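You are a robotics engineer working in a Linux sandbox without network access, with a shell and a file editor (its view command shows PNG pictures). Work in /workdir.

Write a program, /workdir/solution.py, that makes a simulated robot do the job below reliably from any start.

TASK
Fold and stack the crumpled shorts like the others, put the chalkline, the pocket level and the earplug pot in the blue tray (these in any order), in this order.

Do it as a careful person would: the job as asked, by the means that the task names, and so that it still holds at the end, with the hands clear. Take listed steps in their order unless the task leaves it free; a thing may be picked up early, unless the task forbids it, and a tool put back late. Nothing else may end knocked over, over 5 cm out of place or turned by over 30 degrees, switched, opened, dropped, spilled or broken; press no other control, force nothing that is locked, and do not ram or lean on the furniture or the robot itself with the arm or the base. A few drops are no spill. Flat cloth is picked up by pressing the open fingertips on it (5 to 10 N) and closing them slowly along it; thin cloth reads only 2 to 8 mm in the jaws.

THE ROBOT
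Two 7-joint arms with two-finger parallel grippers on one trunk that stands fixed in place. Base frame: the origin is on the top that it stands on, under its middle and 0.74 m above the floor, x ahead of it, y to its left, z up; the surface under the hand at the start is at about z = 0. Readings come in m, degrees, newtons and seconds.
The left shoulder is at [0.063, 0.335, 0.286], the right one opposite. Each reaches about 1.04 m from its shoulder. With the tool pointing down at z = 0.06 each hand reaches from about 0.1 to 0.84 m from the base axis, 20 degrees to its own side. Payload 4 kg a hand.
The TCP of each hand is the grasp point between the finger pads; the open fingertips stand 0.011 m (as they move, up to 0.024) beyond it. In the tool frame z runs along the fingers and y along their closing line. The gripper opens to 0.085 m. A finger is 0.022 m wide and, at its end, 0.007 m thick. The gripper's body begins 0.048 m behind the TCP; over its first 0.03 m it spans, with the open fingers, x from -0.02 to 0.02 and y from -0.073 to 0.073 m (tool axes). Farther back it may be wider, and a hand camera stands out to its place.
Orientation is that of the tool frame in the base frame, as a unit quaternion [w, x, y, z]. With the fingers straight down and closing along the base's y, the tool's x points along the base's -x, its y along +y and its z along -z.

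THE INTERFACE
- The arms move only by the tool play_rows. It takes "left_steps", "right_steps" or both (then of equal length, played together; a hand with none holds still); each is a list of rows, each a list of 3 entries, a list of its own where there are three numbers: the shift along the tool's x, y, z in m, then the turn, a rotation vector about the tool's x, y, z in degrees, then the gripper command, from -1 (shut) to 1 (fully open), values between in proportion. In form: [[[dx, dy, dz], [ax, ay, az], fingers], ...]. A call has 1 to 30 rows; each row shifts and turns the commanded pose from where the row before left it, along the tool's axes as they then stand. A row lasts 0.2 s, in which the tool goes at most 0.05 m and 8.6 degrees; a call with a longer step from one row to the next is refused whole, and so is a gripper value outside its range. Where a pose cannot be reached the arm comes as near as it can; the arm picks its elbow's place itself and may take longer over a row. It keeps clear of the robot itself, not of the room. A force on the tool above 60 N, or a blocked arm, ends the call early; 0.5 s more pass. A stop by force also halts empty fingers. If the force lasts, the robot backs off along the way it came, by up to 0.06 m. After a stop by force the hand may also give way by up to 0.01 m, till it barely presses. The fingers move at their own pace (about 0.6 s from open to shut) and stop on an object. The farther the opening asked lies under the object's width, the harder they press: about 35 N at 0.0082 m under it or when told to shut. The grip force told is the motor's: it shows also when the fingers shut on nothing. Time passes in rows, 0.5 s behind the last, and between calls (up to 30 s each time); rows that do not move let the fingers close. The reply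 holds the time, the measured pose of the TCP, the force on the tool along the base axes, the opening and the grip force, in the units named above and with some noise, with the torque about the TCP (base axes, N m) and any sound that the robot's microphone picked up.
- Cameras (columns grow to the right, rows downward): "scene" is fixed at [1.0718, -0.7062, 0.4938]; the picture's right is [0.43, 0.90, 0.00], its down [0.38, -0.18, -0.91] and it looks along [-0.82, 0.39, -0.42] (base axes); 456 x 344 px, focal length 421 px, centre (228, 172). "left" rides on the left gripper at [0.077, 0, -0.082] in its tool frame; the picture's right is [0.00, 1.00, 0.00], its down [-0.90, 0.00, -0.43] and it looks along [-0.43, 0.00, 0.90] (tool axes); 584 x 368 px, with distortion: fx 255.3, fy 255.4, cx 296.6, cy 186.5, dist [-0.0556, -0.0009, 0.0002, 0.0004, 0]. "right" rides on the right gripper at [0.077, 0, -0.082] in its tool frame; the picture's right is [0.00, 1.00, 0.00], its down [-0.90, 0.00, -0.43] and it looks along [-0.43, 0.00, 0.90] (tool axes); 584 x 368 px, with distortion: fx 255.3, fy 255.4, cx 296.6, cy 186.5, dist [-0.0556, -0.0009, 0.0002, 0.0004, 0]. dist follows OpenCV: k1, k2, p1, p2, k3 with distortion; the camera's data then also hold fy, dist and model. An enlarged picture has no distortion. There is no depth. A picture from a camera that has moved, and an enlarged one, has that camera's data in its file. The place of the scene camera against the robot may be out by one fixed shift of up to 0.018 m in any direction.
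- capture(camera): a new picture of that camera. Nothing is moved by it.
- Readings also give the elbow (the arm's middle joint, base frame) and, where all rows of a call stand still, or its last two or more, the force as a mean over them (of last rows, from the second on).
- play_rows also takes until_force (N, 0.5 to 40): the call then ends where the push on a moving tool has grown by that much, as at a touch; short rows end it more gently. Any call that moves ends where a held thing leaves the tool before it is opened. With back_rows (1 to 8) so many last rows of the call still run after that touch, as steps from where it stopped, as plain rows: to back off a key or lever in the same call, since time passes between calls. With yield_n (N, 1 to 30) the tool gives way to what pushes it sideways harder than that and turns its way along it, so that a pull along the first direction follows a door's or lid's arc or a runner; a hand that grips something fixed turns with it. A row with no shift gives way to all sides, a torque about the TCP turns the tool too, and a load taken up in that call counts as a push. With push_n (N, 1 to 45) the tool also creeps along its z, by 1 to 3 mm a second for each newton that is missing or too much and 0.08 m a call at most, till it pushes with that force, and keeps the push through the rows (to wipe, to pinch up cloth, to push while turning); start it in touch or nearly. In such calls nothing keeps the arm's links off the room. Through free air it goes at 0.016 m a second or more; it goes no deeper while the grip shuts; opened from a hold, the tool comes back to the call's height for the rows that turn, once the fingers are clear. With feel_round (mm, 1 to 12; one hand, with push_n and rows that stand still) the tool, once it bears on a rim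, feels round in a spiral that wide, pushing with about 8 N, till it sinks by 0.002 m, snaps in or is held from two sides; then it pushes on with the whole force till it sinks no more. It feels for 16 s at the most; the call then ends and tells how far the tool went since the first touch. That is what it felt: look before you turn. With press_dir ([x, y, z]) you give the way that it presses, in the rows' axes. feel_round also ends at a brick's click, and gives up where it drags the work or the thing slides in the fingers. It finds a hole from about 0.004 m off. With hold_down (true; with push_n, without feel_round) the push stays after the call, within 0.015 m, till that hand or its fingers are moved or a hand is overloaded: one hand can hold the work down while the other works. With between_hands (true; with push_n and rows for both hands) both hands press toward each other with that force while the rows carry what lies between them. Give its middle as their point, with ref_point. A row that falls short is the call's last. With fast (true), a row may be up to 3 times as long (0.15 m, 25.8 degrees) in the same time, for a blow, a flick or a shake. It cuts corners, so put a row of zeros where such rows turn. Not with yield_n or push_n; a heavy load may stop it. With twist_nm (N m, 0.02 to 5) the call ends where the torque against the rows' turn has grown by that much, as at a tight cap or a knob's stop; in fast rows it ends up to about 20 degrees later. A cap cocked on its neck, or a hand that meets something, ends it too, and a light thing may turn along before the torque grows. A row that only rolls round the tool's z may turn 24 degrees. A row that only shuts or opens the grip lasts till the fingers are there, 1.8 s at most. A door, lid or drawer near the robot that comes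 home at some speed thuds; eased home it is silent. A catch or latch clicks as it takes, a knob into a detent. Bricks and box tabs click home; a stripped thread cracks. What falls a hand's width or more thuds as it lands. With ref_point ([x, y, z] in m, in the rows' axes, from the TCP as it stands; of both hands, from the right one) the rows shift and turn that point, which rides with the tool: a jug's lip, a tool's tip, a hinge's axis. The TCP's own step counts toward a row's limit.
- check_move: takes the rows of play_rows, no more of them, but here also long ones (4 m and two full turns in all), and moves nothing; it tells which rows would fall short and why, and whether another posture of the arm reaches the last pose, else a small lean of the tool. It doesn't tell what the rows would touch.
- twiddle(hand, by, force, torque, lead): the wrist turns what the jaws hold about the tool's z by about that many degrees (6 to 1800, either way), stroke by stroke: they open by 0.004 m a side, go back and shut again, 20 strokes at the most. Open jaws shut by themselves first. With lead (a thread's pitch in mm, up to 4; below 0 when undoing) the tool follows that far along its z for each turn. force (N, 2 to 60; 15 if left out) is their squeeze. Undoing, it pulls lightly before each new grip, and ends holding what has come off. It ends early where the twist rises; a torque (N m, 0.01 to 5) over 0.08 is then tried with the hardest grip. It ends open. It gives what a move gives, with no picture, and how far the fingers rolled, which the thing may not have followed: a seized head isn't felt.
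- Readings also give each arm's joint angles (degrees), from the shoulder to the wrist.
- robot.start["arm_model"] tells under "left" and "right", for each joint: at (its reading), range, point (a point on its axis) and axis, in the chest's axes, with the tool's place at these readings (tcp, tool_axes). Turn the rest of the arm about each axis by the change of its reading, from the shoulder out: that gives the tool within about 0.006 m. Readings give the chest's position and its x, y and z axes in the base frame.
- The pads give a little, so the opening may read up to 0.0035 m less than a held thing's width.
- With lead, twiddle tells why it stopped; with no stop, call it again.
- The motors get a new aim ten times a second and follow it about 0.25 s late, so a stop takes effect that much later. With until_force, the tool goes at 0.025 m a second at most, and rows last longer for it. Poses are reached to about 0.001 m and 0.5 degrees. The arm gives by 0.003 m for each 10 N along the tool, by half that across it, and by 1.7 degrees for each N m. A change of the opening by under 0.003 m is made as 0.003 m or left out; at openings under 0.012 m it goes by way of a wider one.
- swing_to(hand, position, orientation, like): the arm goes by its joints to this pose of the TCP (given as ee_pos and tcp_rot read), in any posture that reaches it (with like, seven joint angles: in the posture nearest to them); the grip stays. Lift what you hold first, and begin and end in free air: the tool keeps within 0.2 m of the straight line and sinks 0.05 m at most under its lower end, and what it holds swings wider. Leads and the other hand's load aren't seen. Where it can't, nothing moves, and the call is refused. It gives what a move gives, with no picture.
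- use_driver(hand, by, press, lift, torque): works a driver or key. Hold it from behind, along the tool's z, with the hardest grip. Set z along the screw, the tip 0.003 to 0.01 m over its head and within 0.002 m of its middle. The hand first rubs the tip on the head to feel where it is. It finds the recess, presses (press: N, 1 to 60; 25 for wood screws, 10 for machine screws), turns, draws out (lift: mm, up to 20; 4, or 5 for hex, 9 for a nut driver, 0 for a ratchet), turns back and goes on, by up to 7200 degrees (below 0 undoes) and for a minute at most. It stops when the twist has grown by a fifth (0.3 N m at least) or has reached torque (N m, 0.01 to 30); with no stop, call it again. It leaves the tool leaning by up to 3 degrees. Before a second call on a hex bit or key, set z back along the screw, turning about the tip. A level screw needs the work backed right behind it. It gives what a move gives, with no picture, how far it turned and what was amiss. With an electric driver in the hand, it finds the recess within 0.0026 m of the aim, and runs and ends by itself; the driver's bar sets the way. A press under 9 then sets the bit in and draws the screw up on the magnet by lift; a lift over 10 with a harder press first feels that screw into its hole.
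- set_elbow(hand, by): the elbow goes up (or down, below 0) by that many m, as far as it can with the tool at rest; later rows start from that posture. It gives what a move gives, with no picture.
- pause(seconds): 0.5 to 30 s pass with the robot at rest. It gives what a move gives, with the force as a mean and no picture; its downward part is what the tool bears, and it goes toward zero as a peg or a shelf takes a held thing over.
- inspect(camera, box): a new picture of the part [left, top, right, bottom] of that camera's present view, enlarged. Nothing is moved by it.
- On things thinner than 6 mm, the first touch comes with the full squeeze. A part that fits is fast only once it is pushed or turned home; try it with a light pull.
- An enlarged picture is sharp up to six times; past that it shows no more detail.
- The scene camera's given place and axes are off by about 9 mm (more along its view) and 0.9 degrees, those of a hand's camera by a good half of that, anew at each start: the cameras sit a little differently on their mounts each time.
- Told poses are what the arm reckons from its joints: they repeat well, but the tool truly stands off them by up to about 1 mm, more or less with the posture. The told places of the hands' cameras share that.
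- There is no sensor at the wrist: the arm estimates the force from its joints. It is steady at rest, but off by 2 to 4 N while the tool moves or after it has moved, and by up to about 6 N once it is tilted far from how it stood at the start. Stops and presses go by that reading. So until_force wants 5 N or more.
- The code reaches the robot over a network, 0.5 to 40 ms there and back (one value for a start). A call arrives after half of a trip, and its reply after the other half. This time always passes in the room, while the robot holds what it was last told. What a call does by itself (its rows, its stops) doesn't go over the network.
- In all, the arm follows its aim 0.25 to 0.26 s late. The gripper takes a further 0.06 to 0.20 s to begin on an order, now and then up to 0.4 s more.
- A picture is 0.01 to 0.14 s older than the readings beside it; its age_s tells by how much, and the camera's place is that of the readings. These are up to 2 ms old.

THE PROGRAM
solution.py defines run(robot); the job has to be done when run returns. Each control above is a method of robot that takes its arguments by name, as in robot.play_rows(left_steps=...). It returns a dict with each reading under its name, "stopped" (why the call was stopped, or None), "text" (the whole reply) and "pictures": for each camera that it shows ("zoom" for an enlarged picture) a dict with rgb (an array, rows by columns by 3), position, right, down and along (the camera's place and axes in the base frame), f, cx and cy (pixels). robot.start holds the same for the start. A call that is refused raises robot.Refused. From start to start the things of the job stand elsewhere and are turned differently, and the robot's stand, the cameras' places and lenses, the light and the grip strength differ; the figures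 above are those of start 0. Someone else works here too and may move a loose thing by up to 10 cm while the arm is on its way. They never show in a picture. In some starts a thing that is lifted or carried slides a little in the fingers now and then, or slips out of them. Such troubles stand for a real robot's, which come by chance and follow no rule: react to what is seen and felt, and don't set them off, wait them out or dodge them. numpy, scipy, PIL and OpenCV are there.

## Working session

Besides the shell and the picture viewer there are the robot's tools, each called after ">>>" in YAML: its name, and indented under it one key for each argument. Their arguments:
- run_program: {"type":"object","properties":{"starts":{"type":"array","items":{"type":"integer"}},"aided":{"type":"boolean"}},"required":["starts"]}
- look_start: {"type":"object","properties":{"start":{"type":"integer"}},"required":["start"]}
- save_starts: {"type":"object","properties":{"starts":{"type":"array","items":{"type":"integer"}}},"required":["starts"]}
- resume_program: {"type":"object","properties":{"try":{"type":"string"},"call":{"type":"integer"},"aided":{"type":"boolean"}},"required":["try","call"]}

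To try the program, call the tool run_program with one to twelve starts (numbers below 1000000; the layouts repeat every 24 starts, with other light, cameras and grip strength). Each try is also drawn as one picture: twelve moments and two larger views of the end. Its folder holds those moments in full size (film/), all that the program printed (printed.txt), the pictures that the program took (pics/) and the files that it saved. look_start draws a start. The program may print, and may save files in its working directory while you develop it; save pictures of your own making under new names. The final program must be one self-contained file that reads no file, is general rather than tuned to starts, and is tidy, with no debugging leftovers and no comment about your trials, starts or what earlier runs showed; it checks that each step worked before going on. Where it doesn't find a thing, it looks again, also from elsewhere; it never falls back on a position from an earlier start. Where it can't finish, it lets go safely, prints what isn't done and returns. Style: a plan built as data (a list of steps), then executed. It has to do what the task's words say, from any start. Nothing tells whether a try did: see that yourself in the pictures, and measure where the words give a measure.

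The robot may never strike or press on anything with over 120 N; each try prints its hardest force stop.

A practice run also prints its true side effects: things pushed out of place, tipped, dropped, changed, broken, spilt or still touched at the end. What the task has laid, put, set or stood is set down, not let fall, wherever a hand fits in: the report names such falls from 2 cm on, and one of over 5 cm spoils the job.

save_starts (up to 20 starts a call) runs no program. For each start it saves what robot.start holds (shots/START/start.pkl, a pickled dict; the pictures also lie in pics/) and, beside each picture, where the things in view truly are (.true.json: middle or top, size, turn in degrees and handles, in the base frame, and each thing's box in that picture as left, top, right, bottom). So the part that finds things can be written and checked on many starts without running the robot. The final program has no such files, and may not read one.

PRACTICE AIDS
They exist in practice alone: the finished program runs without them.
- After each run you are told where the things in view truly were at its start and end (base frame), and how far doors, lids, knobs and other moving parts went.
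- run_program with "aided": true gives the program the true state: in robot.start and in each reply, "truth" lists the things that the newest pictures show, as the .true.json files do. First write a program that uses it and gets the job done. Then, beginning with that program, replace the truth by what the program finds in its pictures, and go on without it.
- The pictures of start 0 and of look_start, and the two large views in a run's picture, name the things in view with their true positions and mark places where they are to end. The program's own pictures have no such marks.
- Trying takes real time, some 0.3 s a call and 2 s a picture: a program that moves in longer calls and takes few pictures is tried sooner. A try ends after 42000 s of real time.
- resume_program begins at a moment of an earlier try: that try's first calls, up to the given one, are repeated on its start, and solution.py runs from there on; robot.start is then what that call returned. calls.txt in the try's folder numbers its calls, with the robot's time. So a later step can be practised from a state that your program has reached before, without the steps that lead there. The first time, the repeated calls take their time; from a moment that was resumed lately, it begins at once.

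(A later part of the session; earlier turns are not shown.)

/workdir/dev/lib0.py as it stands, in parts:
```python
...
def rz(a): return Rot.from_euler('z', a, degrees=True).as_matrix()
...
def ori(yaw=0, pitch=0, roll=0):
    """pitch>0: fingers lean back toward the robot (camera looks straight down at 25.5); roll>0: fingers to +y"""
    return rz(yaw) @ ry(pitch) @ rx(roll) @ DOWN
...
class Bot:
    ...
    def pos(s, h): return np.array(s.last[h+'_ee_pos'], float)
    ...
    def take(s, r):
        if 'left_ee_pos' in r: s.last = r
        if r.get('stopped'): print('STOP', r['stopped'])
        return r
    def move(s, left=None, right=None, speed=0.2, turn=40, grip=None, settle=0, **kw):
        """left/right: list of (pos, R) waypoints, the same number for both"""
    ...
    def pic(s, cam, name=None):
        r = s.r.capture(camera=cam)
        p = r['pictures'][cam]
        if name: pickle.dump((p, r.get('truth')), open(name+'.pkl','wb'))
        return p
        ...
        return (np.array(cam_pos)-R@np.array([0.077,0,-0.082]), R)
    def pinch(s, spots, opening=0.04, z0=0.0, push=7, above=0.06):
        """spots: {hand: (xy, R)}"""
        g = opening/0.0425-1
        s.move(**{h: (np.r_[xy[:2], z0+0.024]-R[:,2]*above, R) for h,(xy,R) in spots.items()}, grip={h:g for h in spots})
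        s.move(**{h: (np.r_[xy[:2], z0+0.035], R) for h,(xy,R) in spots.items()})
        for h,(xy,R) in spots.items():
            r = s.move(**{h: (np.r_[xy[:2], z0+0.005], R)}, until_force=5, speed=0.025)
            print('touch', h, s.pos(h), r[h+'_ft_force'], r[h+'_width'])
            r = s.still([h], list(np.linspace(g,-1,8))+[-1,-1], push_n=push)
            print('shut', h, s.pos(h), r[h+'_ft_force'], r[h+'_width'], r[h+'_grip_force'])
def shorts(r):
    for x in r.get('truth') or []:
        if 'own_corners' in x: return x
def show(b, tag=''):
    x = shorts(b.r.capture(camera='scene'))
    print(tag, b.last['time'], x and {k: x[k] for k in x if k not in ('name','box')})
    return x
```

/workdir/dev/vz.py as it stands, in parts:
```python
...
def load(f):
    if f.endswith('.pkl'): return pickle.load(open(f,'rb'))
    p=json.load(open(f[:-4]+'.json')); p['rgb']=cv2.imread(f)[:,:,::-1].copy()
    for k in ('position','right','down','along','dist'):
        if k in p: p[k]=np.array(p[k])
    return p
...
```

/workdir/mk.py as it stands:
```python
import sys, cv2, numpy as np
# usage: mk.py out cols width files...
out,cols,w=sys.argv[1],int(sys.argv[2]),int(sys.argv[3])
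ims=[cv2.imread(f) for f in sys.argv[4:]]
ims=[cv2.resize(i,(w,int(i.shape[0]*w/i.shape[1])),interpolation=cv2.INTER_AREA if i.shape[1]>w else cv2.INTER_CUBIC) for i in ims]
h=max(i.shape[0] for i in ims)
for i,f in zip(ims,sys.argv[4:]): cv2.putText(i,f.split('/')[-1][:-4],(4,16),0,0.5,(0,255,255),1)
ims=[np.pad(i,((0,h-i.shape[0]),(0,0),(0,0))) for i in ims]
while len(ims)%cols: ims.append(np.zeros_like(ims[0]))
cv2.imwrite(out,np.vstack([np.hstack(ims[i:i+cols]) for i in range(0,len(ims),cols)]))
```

>>> run_program:
  starts: [3,6]
  aided: true

```text
start 3: the program ran to its end; ended at 28 s after 13 calls; force stops 0; side effects: none; picture: runs/005_start3/film.png
truly, at the start (base frame, m): green work shorts middle [0.568, -0.73, 0.033], its own corners (two of the hem, then the upper outer ends) [[0.62, -0.727, 0.001], [0.589, -0.613, 0.001], [0.481, -0.624, 0.003], [0.487, -0.775, 0.003]], the middle of its top edge [0.534, -0.658, 0.001], 18% lying open; chalkline middle [0.169, 0.01, 0.023], turned 25.0 degrees; blue tray top [0.272, 0.138, 0.013], turned -1.0 degrees; pocket level middle [0.216, -0.11, 0.019], turned 117.0 degrees; earplug pot middle [0.336, -0.033, 0.029], turned -1.0 degrees; folded green shorts middle [0.544, 0.1, 0.024], turned 90.0 degrees; folded green shorts middle [0.564, 0.114, 0.008], turned 87.0 degrees; pocket job board middle [0.27, 0.053, 0.005], turned -1.0 degrees; blue tray middle [0.272, 0.138, 0.029], turned -1.0 degrees
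truly, at the end (base frame, m): green work shorts middle [0.53, -0.676, 0.021], its own corners (two of the hem, then the upper outer ends) [[0.619, -0.728, 0.001], [0.564, -0.609, 0.001], [0.351, -0.611, 0.009], [0.42, -0.705, 0.039]], the middle of its top edge [0.386, -0.641, 0.003], 29% lying open; chalkline middle [0.169, 0.01, 0.023], turned 25.0 degrees; blue tray top [0.272, 0.138, 0.013], turned -1.0 degrees; pocket level middle [0.216, -0.11, 0.019], turned 117.0 degrees; earplug pot middle [0.336, -0.033, 0.029], turned -1.0 degrees; folded green shorts middle [0.544, 0.1, 0.024], turned 90.0 degrees; folded green shorts middle [0.564, 0.114, 0.008], turned 87.0 degrees; blue tray middle [0.272, 0.138, 0.029], turned -1.0 degrees; pocket job board middle [0.27, 0.053, 0.005], turned -1.0 degrees
0.04
shut right [ 0.5   -0.769  0.03 ] [-0.3, 1.8, 7.3] 0.0081 10.7
0.0059 [0.6, 0.6, -2.4]
STOP stopped in row 8 (right hand): the held thing left the tool; the commanded pose is now the measured one
time: 16.9
left_ee_pos: [0.4737, 0.168, 0.3252]
left_tcp_rot: [0.0, 0.0, 1.0, -0.002]
left_ft_force: [0.3, -0.2, -0.7]
left_wrist_torque: [0.13, -0.13, -0.17]
left_width: 0.0853
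left_grip_force: 0.1
left_joint angles: [25.7, 18.4, 6.6, 80.8, -2.3, 80.8, 160.9]
left_elbow: [0.1829, 0.2771, 0.685]
right_ee_pos: [0.456, -0.6198, 0.3234]
right_tcp_rot: [0.075, -0.002, 0.997, -0.003]
right_ft_force: [-0.4, -0.3, -0.7]
right_wrist_torque: [0.06, -0.07, -0.1]
right_width: 0.0
right_grip_force: 23.3
right_joint angles: [0.5, 29.2, 66.5, 81.1, -34.3, 82.8, -114.5]
right_elbow: [0.2699, -0.337, 0.6499]
left joints allow a turn about the tool's z of: [20.0, -360.0]
right joints allow a turn about the tool's z of: [80.0, -320.0]
chest position: [-0.0002, 0.0001, 0.2857]
chest axes: [[1.0, 0.0, 0.0], [0.0, 1.0, 0.0], [0.0, 0.0, 1.0]]
stopped in row 8 (right hand): the held thing left the tool; the commanded pose is now the measured one
 16.9 {'centre': [0.53, -0.676, 0.021], 'corners': [[0.351, -0.611, 0.009], [0.553, -0.864, 0.004], [0.68, -0.69, 0.008], [0.374, -0.54, 0.014]], 'top_z': 0.074, 'own_corners': [[0.619, -0.728, 0.001], [0.564, -0.609, 0.001], [0.351, -0.611, 0.009], [0.421, -0.703, 0.034]], 'lies_open': 0.29, 'neck': [0.386, -0.641, 0.003]}
time: 28.4
left_ee_pos: [0.5, 0.1501, 0.3501]
left_tcp_rot: [0.377, 0.597, 0.6, -0.375]
left_ft_force: [-2.2, 3.4, 0.8]
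left_wrist_torque: [-0.04, -0.27, 0.41]
left_width: 0.0853
left_grip_force: 0.0
left_joint angles: [-16.8, 27.1, -5.8, 97.3, -60.3, 83.1, -55.2]
left_elbow: [0.2409, 0.3901, 0.6609]
right_ee_pos: [0.456, -0.6201, 0.3234]
right_tcp_rot: [0.073, -0.001, 0.997, -0.001]
right_ft_force: [-0.6, -0.9, -1.4]
right_wrist_torque: [0.11, -0.09, -0.09]
right_width: 0.0
right_grip_force: 23.1
right_joint angles: [0.3, 29.3, 66.4, 80.9, -34.3, 83.1, -114.5]
right_elbow: [0.271, -0.338, 0.6501]
chest position: [-0.0002, 0.0001, 0.2857]
chest axes: [[1.0, 0.0, 0.0], [0.0, 1.0, 0.0], [0.0, 0.0, 1.0]]
 28.4 {'centre': [0.53, -0.676, 0.021], 'corners': [[0.351, -0.611, 0.009], [0.553, -0.864, 0.004], [0.68, -0.69, 0.008], [0.374, -0.54, 0.014]], 'top_z': 0.074, 'own_corners': [[0.619, -0.728, 0.001], [0.564, -0.609, 0.001], [0.351, -0.611, 0.009], [0.42, -0.705, 0.039]], 'lies_open': 0.29, 'neck': [0.386, -0.641, 0.003]}

start 6: the program ran to its end; ended at 33 s after 13 calls; force stops 0; side effects: work shorts is still touched; picture: runs/005_start6/film.png
truly, at the start (base frame, m): green work shorts middle [0.561, -0.472, 0.033], its own corners (two of the hem, then the upper outer ends) [[0.613, -0.47, 0.001], [0.583, -0.355, 0.001], [0.474, -0.365, 0.003], [0.48, -0.517, 0.003]], the middle of its top edge [0.528, -0.4, 0.001], 18% lying open; chalkline middle [0.236, 0.21, 0.023], turned 6.0 degrees; blue tray top [0.28, 0.345, 0.013], turned 0.0 degrees; pocket level middle [0.179, 0.133, 0.019], turned -158.0 degrees; earplug pot middle [0.327, 0.192, 0.029], turned 77.0 degrees; pocket job board middle [0.28, 0.26, 0.005], turned 0.0 degrees; folded green shorts middle [0.544, 0.294, 0.024], turned 91.0 degrees; blue tray middle [0.28, 0.345, 0.029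], turned 0.0 degrees; folded green shorts middle [0.563, 0.308, 0.008], turned 89.0 degrees
truly, at the end (base frame, m): green work shorts middle [0.546, -0.341, 0.562], its own corners (two of the hem, then the upper outer ends) [[0.556, -0.378, 0.295], [0.515, -0.283, 0.349], [0.482, -0.402, 0.611], [0.502, -0.377, 0.688]], the middle of its top edge [0.515, -0.419, 0.633], 11% lying open; chalkline middle [0.236, 0.21, 0.023], turned 6.0 degrees; blue tray top [0.28, 0.345, 0.013], turned 0.0 degrees; pocket level middle [0.179, 0.133, 0.019], turned -158.0 degrees; earplug pot middle [0.327, 0.192, 0.029], turned 77.0 degrees; folded green shorts middle [0.544, 0.294, 0.024], turned 91.0 degrees; folded green shorts middle [0.563, 0.308, 0.008], turned 89.0 degrees; pocket job board middle [0.28, 0.26, 0.005], turned 0.0 degrees; blue tray middle [0.28, 0.345, 0.029], turned 0.0 degrees
ow lies on the row's line, as far along as the tool got
touch right [ 0.491 -0.51   0.031] [-1.7, -1.7, 4.3] 0.0408
shut right [ 0.491 -0.51   0.032] [0.4, -0.1, 7.6] 0.0072 13.4
0.0043 [-0.6, -2.0, -0.3]
time: 20.0
left_ee_pos: [0.5865, 0.1996, 0.37]
left_tcp_rot: [0.17, 0.254, 0.951, -0.042]
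left_ft_force: [-0.8, -1.2, 0.0]
left_mean force: [-0.59, -1.31, -0.01]
left_wrist_torque: [-0.07, -0.27, -0.08]
left_width: 0.0852
left_grip_force: 0.1
left_joint angles: [-27.8, 30.0, -66.0, 75.8, 29.2, 70.8, 175.2]
left_elbow: [0.2382, 0.434, 0.653]
right_ee_pos: [0.4992, -0.3531, 0.7213]
right_tcp_rot: [0.502, 0.002, 0.865, 0.001]
right_ft_force: [-1.2, 0.0, -2.4]
right_mean force: [-0.56, -0.86, -2.27]
right_wrist_torque: [-0.25, 0.25, -0.05]
right_width: 0.0043
right_grip_force: 33.2
right_joint angles: [-98.2, 22.1, -138.0, 66.7, 45.8, 73.8, 155.6]
right_elbow: [0.0219, -0.4809, 0.6769]
left joints allow a turn about the tool's z of: [20.0, -360.0]
right joints allow a turn about the tool's z of: [360.0, -30.0]
chest position: [-0.0001, -0.0, 0.286]
chest axes: [[1.0, 0.0, 0.0], [0.0, 1.0, 0.0], [0.0, 0.0, 1.0]]
 20.0 {'centre': [0.549, -0.337, 0.562], 'corners': [[0.476, -0.394, 0.626], [0.592, -0.434, 0.55], [0.648, -0.291, 0.379], [0.558, -0.198, 0.422]], 'top_z': 0.739, 'own_corners': [[0.569, -0.365, 0.295], [0.524, -0.274, 0.35], [0.484, -0.401, 0.609], [0.503, -0.377, 0.688]], 'lies_open': 0.11, 'neck': [0.517, -0.418, 0.631]}
time: 32.6
left_ee_pos: [0.5003, 0.1501, 0.3501]
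left_tcp_rot: [0.376, 0.6, 0.597, -0.378]
left_ft_force: [-1.4, 0.0, -0.7]
left_wrist_torque: [-0.33, -0.29, 0.1]
left_width: 0.0852
left_grip_force: 0.2
left_joint angles: [-32.6, 30.6, -29.6, 96.2, -51.8, 74.6, -61.3]
left_elbow: [0.2348, 0.4489, 0.6499]
right_ee_pos: [0.4992, -0.3533, 0.721]
right_tcp_rot: [0.502, 0.003, 0.865, 0.001]
right_ft_force: [-1.2, -0.2, -2.4]
right_wrist_torque: [-0.25, 0.26, -0.04]
right_width: 0.0043
right_grip_force: 32.7
right_joint angles: [-98.1, 22.2, -138.0, 66.8, 45.8, 73.8, 155.6]
right_elbow: [0.0219, -0.4809, 0.6769]
chest position: [-0.0001, -0.0, 0.286]
chest axes: [[1.0, 0.0, 0.0], [0.0, 1.0, 0.0], [0.0, 0.0, 1.0]]
 32.6 {'centre': [0.546, -0.341, 0.562], 'corners': [[0.45, -0.327, 0.582], [0.589, -0.438, 0.537], [0.641, -0.307, 0.374], [0.551, -0.207, 0.418]], 'top_z': 0.739, 'own_corners': [[0.556, -0.378, 0.295], [0.515, -0.283, 0.349], [0.482, -0.402, 0.611], [0.502, -0.377, 0.688]], 'lies_open': 0.11, 'neck': [0.515, -0.419, 0.633]}
```

```bash
cd /workdir; ls -la --time-style=full-iso runs/005_start3 runs/005_start6 | grep -v pkl; cat runs/005_start6/calls.txt; head -8 runs/005_start6/printed.txt | cut -c1-400
```

```text
runs/005_start3:
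total 3548
drwxr-xr-x 4 agent agent    4096 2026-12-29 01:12:26.487053126 +0000 .
drwxr-xr-x 6 agent agent    4096 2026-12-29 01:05:40.951038304 +0000 ..
-rw-r--r-- 1 agent agent     235 1970-01-01 00:00:00.000000000 +0000 calls.txt
drwxr-xr-x 2 agent agent    4096 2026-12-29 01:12:26.483053126 +0000 film
-rw-r--r-- 1 agent agent 1007912 1970-01-01 00:00:00.000000000 +0000 film.png
drwxr-xr-x 2 agent agent    4096 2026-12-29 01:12:12.843496908 +0000 pics
-rw-r--r-- 1 agent agent    2719 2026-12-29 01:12:12.843874598 +0000 printed.txt
-rw-r--r-- 1 agent agent    5516 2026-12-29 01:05:40.960780806 +0000 solution.py

runs/005_start6:
total 3748
drwxr-xr-x 4 agent agent    4096 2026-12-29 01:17:03.343063245 +0000 .
drwxr-xr-x 6 agent agent    4096 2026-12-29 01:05:40.951038304 +0000 ..
-rw-r--r-- 1 agent agent     235 1970-01-01 00:00:00.000000000 +0000 calls.txt
drwxr-xr-x 2 agent agent    4096 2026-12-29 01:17:03.335063245 +0000 film
-rw-r--r-- 1 agent agent 1212738 1970-01-01 00:00:00.000000000 +0000 film.png
drwxr-xr-x 2 agent agent    4096 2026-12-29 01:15:55.735366043 +0000 pics
-rw-r--r-- 1 agent agent    2611 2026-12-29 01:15:55.735666653 +0000 printed.txt
-rw-r--r-- 1 agent agent    5516 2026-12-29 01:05:40.607763707 +0000 solution.py
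1 2.3 s play_rows
2 3.2 s play_rows
3 4.5 s play_rows
4 13.0 s play_rows
5 13.0 s capture
6 14.6 s play_rows
7 14.6 s capture
8 20.0 s play_rows
9 20.0 s capture
10 32.6 s swing_to
11 32.6 s capture
12 32.6 s capture
13 32.7 s capture
STOP stopped in row 4 (right hand): the force on the tool changed by as much as was asked; the commanded pose now lies on the row's line, as far along as the tool got
touch right [ 0.491 -0.51   0.031] [-1.7, -1.7, 4.3] 0.0408
shut right [ 0.491 -0.51   0.032] [0.4, -0.1, 7.6] 0.0072 13.4
0.0043 [-0.6, -2.0, -0.3]
time: 20.0
left_ee_pos: [0.5865, 0.1996, 0.37]
left_tcp_rot: [0.17, 0.254, 0.951, -0.042]
left_ft_force: [-0.8, -1.2, 0.0]
```

View /workdir/runs/005_start6/film.png

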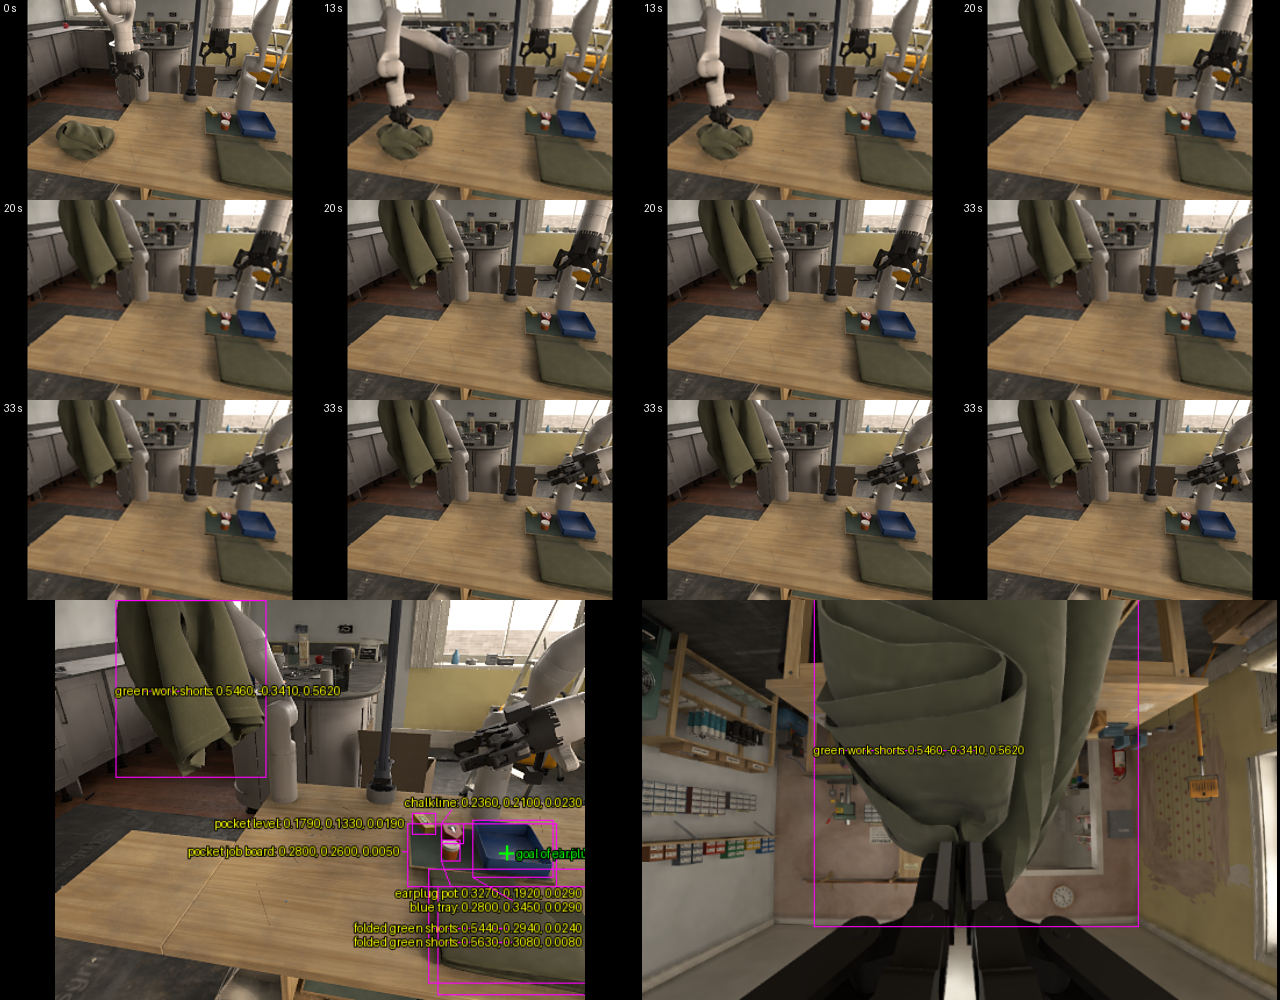

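```bash
cd /workdir; ls -la --time-style=full-iso runs/005_start3/*.pkl runs/005_start6/*.pkl runs/004_start1/*.pkl runs/004_start1/film.png runs/004_start1/solution.py| cut -c30-; ls runs/005_start*/pics | grep png; head -5 runs/005_start3/printed.txt | cut -c1-200; python3 mk.py v/a.png 3 480 runs/005_start3/pics/00[5-9]_right.png runs/005_start3/pics/01*_right.png runs/005_start6/pics/00[5-9]_right.png runs/005_start6/pics/01*_left.png
```

```text
682 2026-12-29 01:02:27.667239657 +0000 runs/004_start1/a.pkl
582 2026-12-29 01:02:29.452812871 +0000 runs/004_start1/az.pkl
682 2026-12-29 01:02:28.688812136 +0000 runs/004_start1/b.pkl
582 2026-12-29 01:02:30.250677913 +0000 runs/004_start1/bz.pkl
805 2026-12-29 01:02:40.076594508 +0000 runs/004_start1/c.pkl
805 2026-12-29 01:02:41.238390618 +0000 runs/004_start1/d.pkl
705 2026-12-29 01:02:42.051732050 +0000 runs/004_start1/dz.pkl
805 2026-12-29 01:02:51.114583030 +0000 runs/004_start1/e.pkl
805 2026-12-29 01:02:52.735632333 +0000 runs/004_start1/f.pkl
107 1970-01-01 00:00:00.000000000 +0000 runs/004_start1/film.png
705 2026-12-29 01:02:53.550774074 +0000 runs/004_start1/fz.pkl
286 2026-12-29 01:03:08.031223301 +0000 runs/004_start1/g.pkl
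286 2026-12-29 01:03:09.375971321 +0000 runs/004_start1/h.pkl
707 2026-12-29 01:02:20.509979314 +0000 runs/004_start1/solution.py
930 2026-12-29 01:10:19.944111397 +0000 runs/005_start3/a.pkl
805 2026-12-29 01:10:52.060471333 +0000 runs/005_start3/b.pkl
805 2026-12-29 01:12:11.535940116 +0000 runs/005_start3/c.pkl
805 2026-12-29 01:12:12.361803687 +0000 runs/005_start3/d.pkl
930 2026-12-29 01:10:28.456280610 +0000 runs/005_start6/a.pkl
805 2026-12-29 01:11:02.215495968 +0000 runs/005_start6/b.pkl
805 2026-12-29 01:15:51.715268992 +0000 runs/005_start6/c.pkl
805 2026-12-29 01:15:53.907637542 +0000 runs/005_start6/d.pkl
000_left.png
000_right.png
000_scene.png
006_right.png
008_right.png
010_scene.png
013_left.png
014_right.png
015_scene.png
000_left.png
000_right.png
000_scene.png
006_right.png
008_right.png
011_scene.png
014_left.png
015_right.png
016_scene.png
STOP stopped in row 3 (right hand): the force on the tool changed by as much as was asked; the commanded pose now lies on the row's line, as far along as the tool got
touch right [ 0.498 -0.769  0.032] [-1.2, 0.9, 3.1] 0.04
shut right [ 0.5   -0.769  0.03 ] [-0.3, 1.8, 7.3] 0.0081 10.7
0.0059 [0.6, 0.6, -2.4]
STOP stopped in row 8 (right hand): the held thing left the tool; the commanded pose is now the measured one
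```

View /workdir/v/a.png

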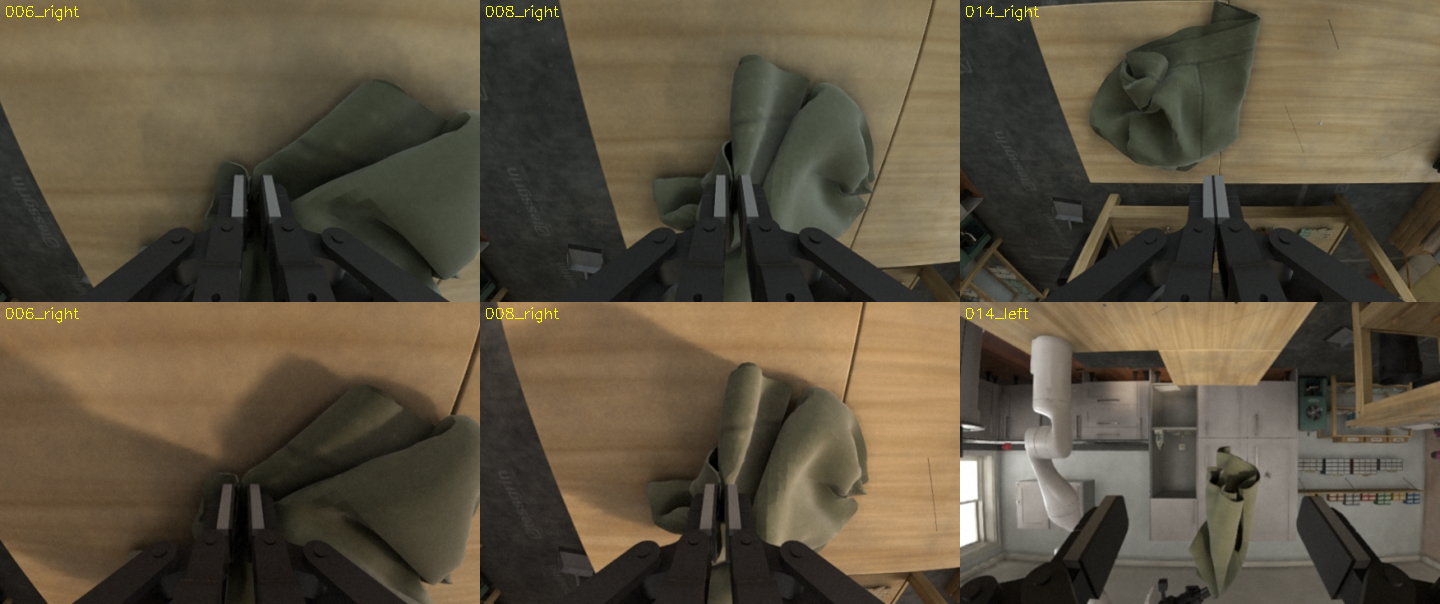

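```bash
cd /workdir; which gcc cc g++ clang; python3 -c "import numba" 2>&1 | tail -1
python3 - <<'E'
import re
s=open('/workdir/dev/lib0.py').read()
a=s.index("    def pinch(s"); b=s.index("def shorts(r)")
s=s[:a]+'''    def pinch(s, spots, opening=0.03, z0=0.0, push=7, above=0.05, n=4, pre=True):
        """spots: {hand: (xy, R)}"""
        g = opening/0.0425-1
        if pre: s.move(**{h: (np.r_[xy[:2], z0+0.04+above], R) for h,(xy,R) in spots.items()}, grip={h:g for h in spots}, speed=0.24)
        s.move(**{h: (np.r_[xy[:2], z0+0.031], R) for h,(xy,R) in spots.items()}, speed=0.15, grip={h:g for h in spots})
        t0=s.last['time']; print('low', [(s.pos(h), s.last[h+'_ft_force']) for h in spots])
        e=1e-4
        gs=[g,g,g]+list(np.linspace(g,-1,n+1))[1:]+[-1,-1]
        r = s.take(s.r.play_rows(**{h+'_steps': [[[e*(-1)**i,0,0],[0,0,0],float(x)] for i,x in enumerate(gs)] for h in spots}, push_n=push))
        for h in spots:
            s.grip[h]=-1
            print('shut', h, round(r['time']-t0,2), s.pos(h), r[h+'_ft_force'], r[h+'_width'], r[h+'_grip_force'])
'''+s[b:]
s+='''
CENTRES=%s
def which(robot):
    c=np.array(shorts(robot.start)['centre'][:2]); return int(np.argmin(np.linalg.norm(np.array(CENTRES)-c,axis=1)))
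def pile(r):
    return np.array(max([x['centre'] for x in r['truth'] if x['name'].startswith('folded')], key=lambda c:c[2]))
T0=time.time()
''' % [__import__('json').load(open(f'/workdir/shots/{i}/pics/000_scene.true.json'))['things'][0]['centre'][:2] for i in range(24)]
s=s.replace("x = shorts(b.r.capture(camera='scene'))","x = shorts(b.last)")
open('/workdir/dev/lib0.py','w').write(s)
E
cat > dev/e3.py <<'E'
def run(robot):
    b = Bot(robot); k = which(robot); P = pile(robot.start)
    x = shorts(robot.start); c = np.array(x['own_corners'][3]); m=np.array(x['centre'])
    v = {0:0,1:1,2:2,3:3,4:4,5:5,6:6,7:7,8:8,9:9,10:10,11:11}[k]
    if v==0:
        for w in (0.085,0.06,0.04,0.025,0.013,0.0):
            g=w/0.0425-1
            b.move(left=([0.5,P[1]+0.3,0.04],ori()),grip={'left':g},settle=2)
            r=b.move(left=([0.5,P[1]+0.3,0.0],ori()),until_force=6,speed=0.02)
            print(w, r['left_width'], b.pos('left')[2]*1000, r['left_ft_force'])
        for dx,dy in ((0,0),(-0.11,0.12),(0.0,0.12),(-0.12,-0.1),(0.11,0.14),(-0.15,-0.1),(0.15,-0.1)):
            b.move(left=[(b.pos('left')*[1,1,0]+[0,0,0.08],ori()),([P[0]+dx,P[1]+dy,0.08],ori()),([P[0]+dx,P[1]+dy,0.06],ori())])
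            r=b.move(left=([P[0]+dx,P[1]+dy,0.0],ori()),until_force=6,speed=0.02)
            print(dx,dy, b.pos('left')[2]*1000, r['left_ft_force'])
        b.move(left=([0.45,P[1]+0.1,0.35],ori()))
    a = np.degrees(np.arctan2(*(c-m)[[1,0]]))-(-178.1)   # heap turn against start 1
    a = (a+180)%360-180
    def hp(dx,dy): return (c+rz(a)@np.array([dx,dy,0]))[:2]
    # closing direction yaw, opening, place
    var = [(0,0.025,hp(0.012,-0.002)),(90,0.025,hp(0.010,-0.002)),(45,0.025,hp(0.010,-0.002))][v%3]
    if v>=9: var=[(0,0.025,hp(0.018,0.09)),(90,0.025,hp(0.015,0.09)),(45,0.025,hp(0.015,0.09))][v%3]
    yaw=a+var[0]
    if yaw>100: yaw-=180
    print('variant',v,'heap turn',a,'yaw',yaw)
    b.move(right=(np.r_[var[2],0.17],ori(yaw)),left=([0.45,P[1]+0.1,0.38],ori()),speed=0.24,grip={'right':var[1]/0.0425-1})
    b.pic('right','a')
    b.pinch({'right': (var[2], ori(yaw))}, opening=var[1],pre=False)
    b.pic('right','b')
    p0=b.pos('right'); ye=P[1]-0.24
    if v//3 in (0,3):
        b.move(right=[(p0+[-0.03,0,0.15],ori(yaw)),([0.5,P[1]-0.8,0.68],ori(0,-60))],speed=0.24)
        print(b.last['right_width']); b.pic('left','c'); show(b,'hang')
        b.move(right=[([0.5,P[1]-0.6,0.35],ori(0,-15)),([0.48,ye,0.04],ori(0,0))],speed=0.24)
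    elif v//3==1:
        b.move(right=[(p0+[-0.06,0,0.06],ori(yaw)),([0.32,P[1]-0.55,0.1],ori(yaw)),([0.48,ye,0.04],ori(yaw))],speed=0.2)
    else:
        b.move(right=[(p0+[-0.03,0,0.15],ori(yaw)),([0.5,P[1]-0.7,0.4],ori(yaw,0)),([0.48,ye,0.04],ori(yaw))],speed=0.24)
    print(b.last['right_width'])
    b.move(right=[(b.pos('right')+[0,0,0.002],None)]*2+[(b.pos('right')+[0,0,0.1],None),([0.42,P[1]-0.55,0.42],ori(0,5))],grip={'right':0.2},speed=0.24)
    b.pic('right','d'); show(b,'end')
    print('real',time.time()-T0)
E
cat dev/lib0.py dev/e3.py > solution.py
```

```text
ModuleNotFoundError: No module named 'numba'
which: no gcc in (/usr/local/sbin:/usr/local/bin:/usr/sbin:/usr/bin:/sbin:/bin)
which: no cc in (/usr/local/sbin:/usr/local/bin:/usr/sbin:/usr/bin:/sbin:/bin)
which: no g++ in (/usr/local/sbin:/usr/local/bin:/usr/sbin:/usr/bin:/sbin:/bin)
which: no clang in (/usr/local/sbin:/usr/local/bin:/usr/sbin:/usr/bin:/sbin:/bin)
```

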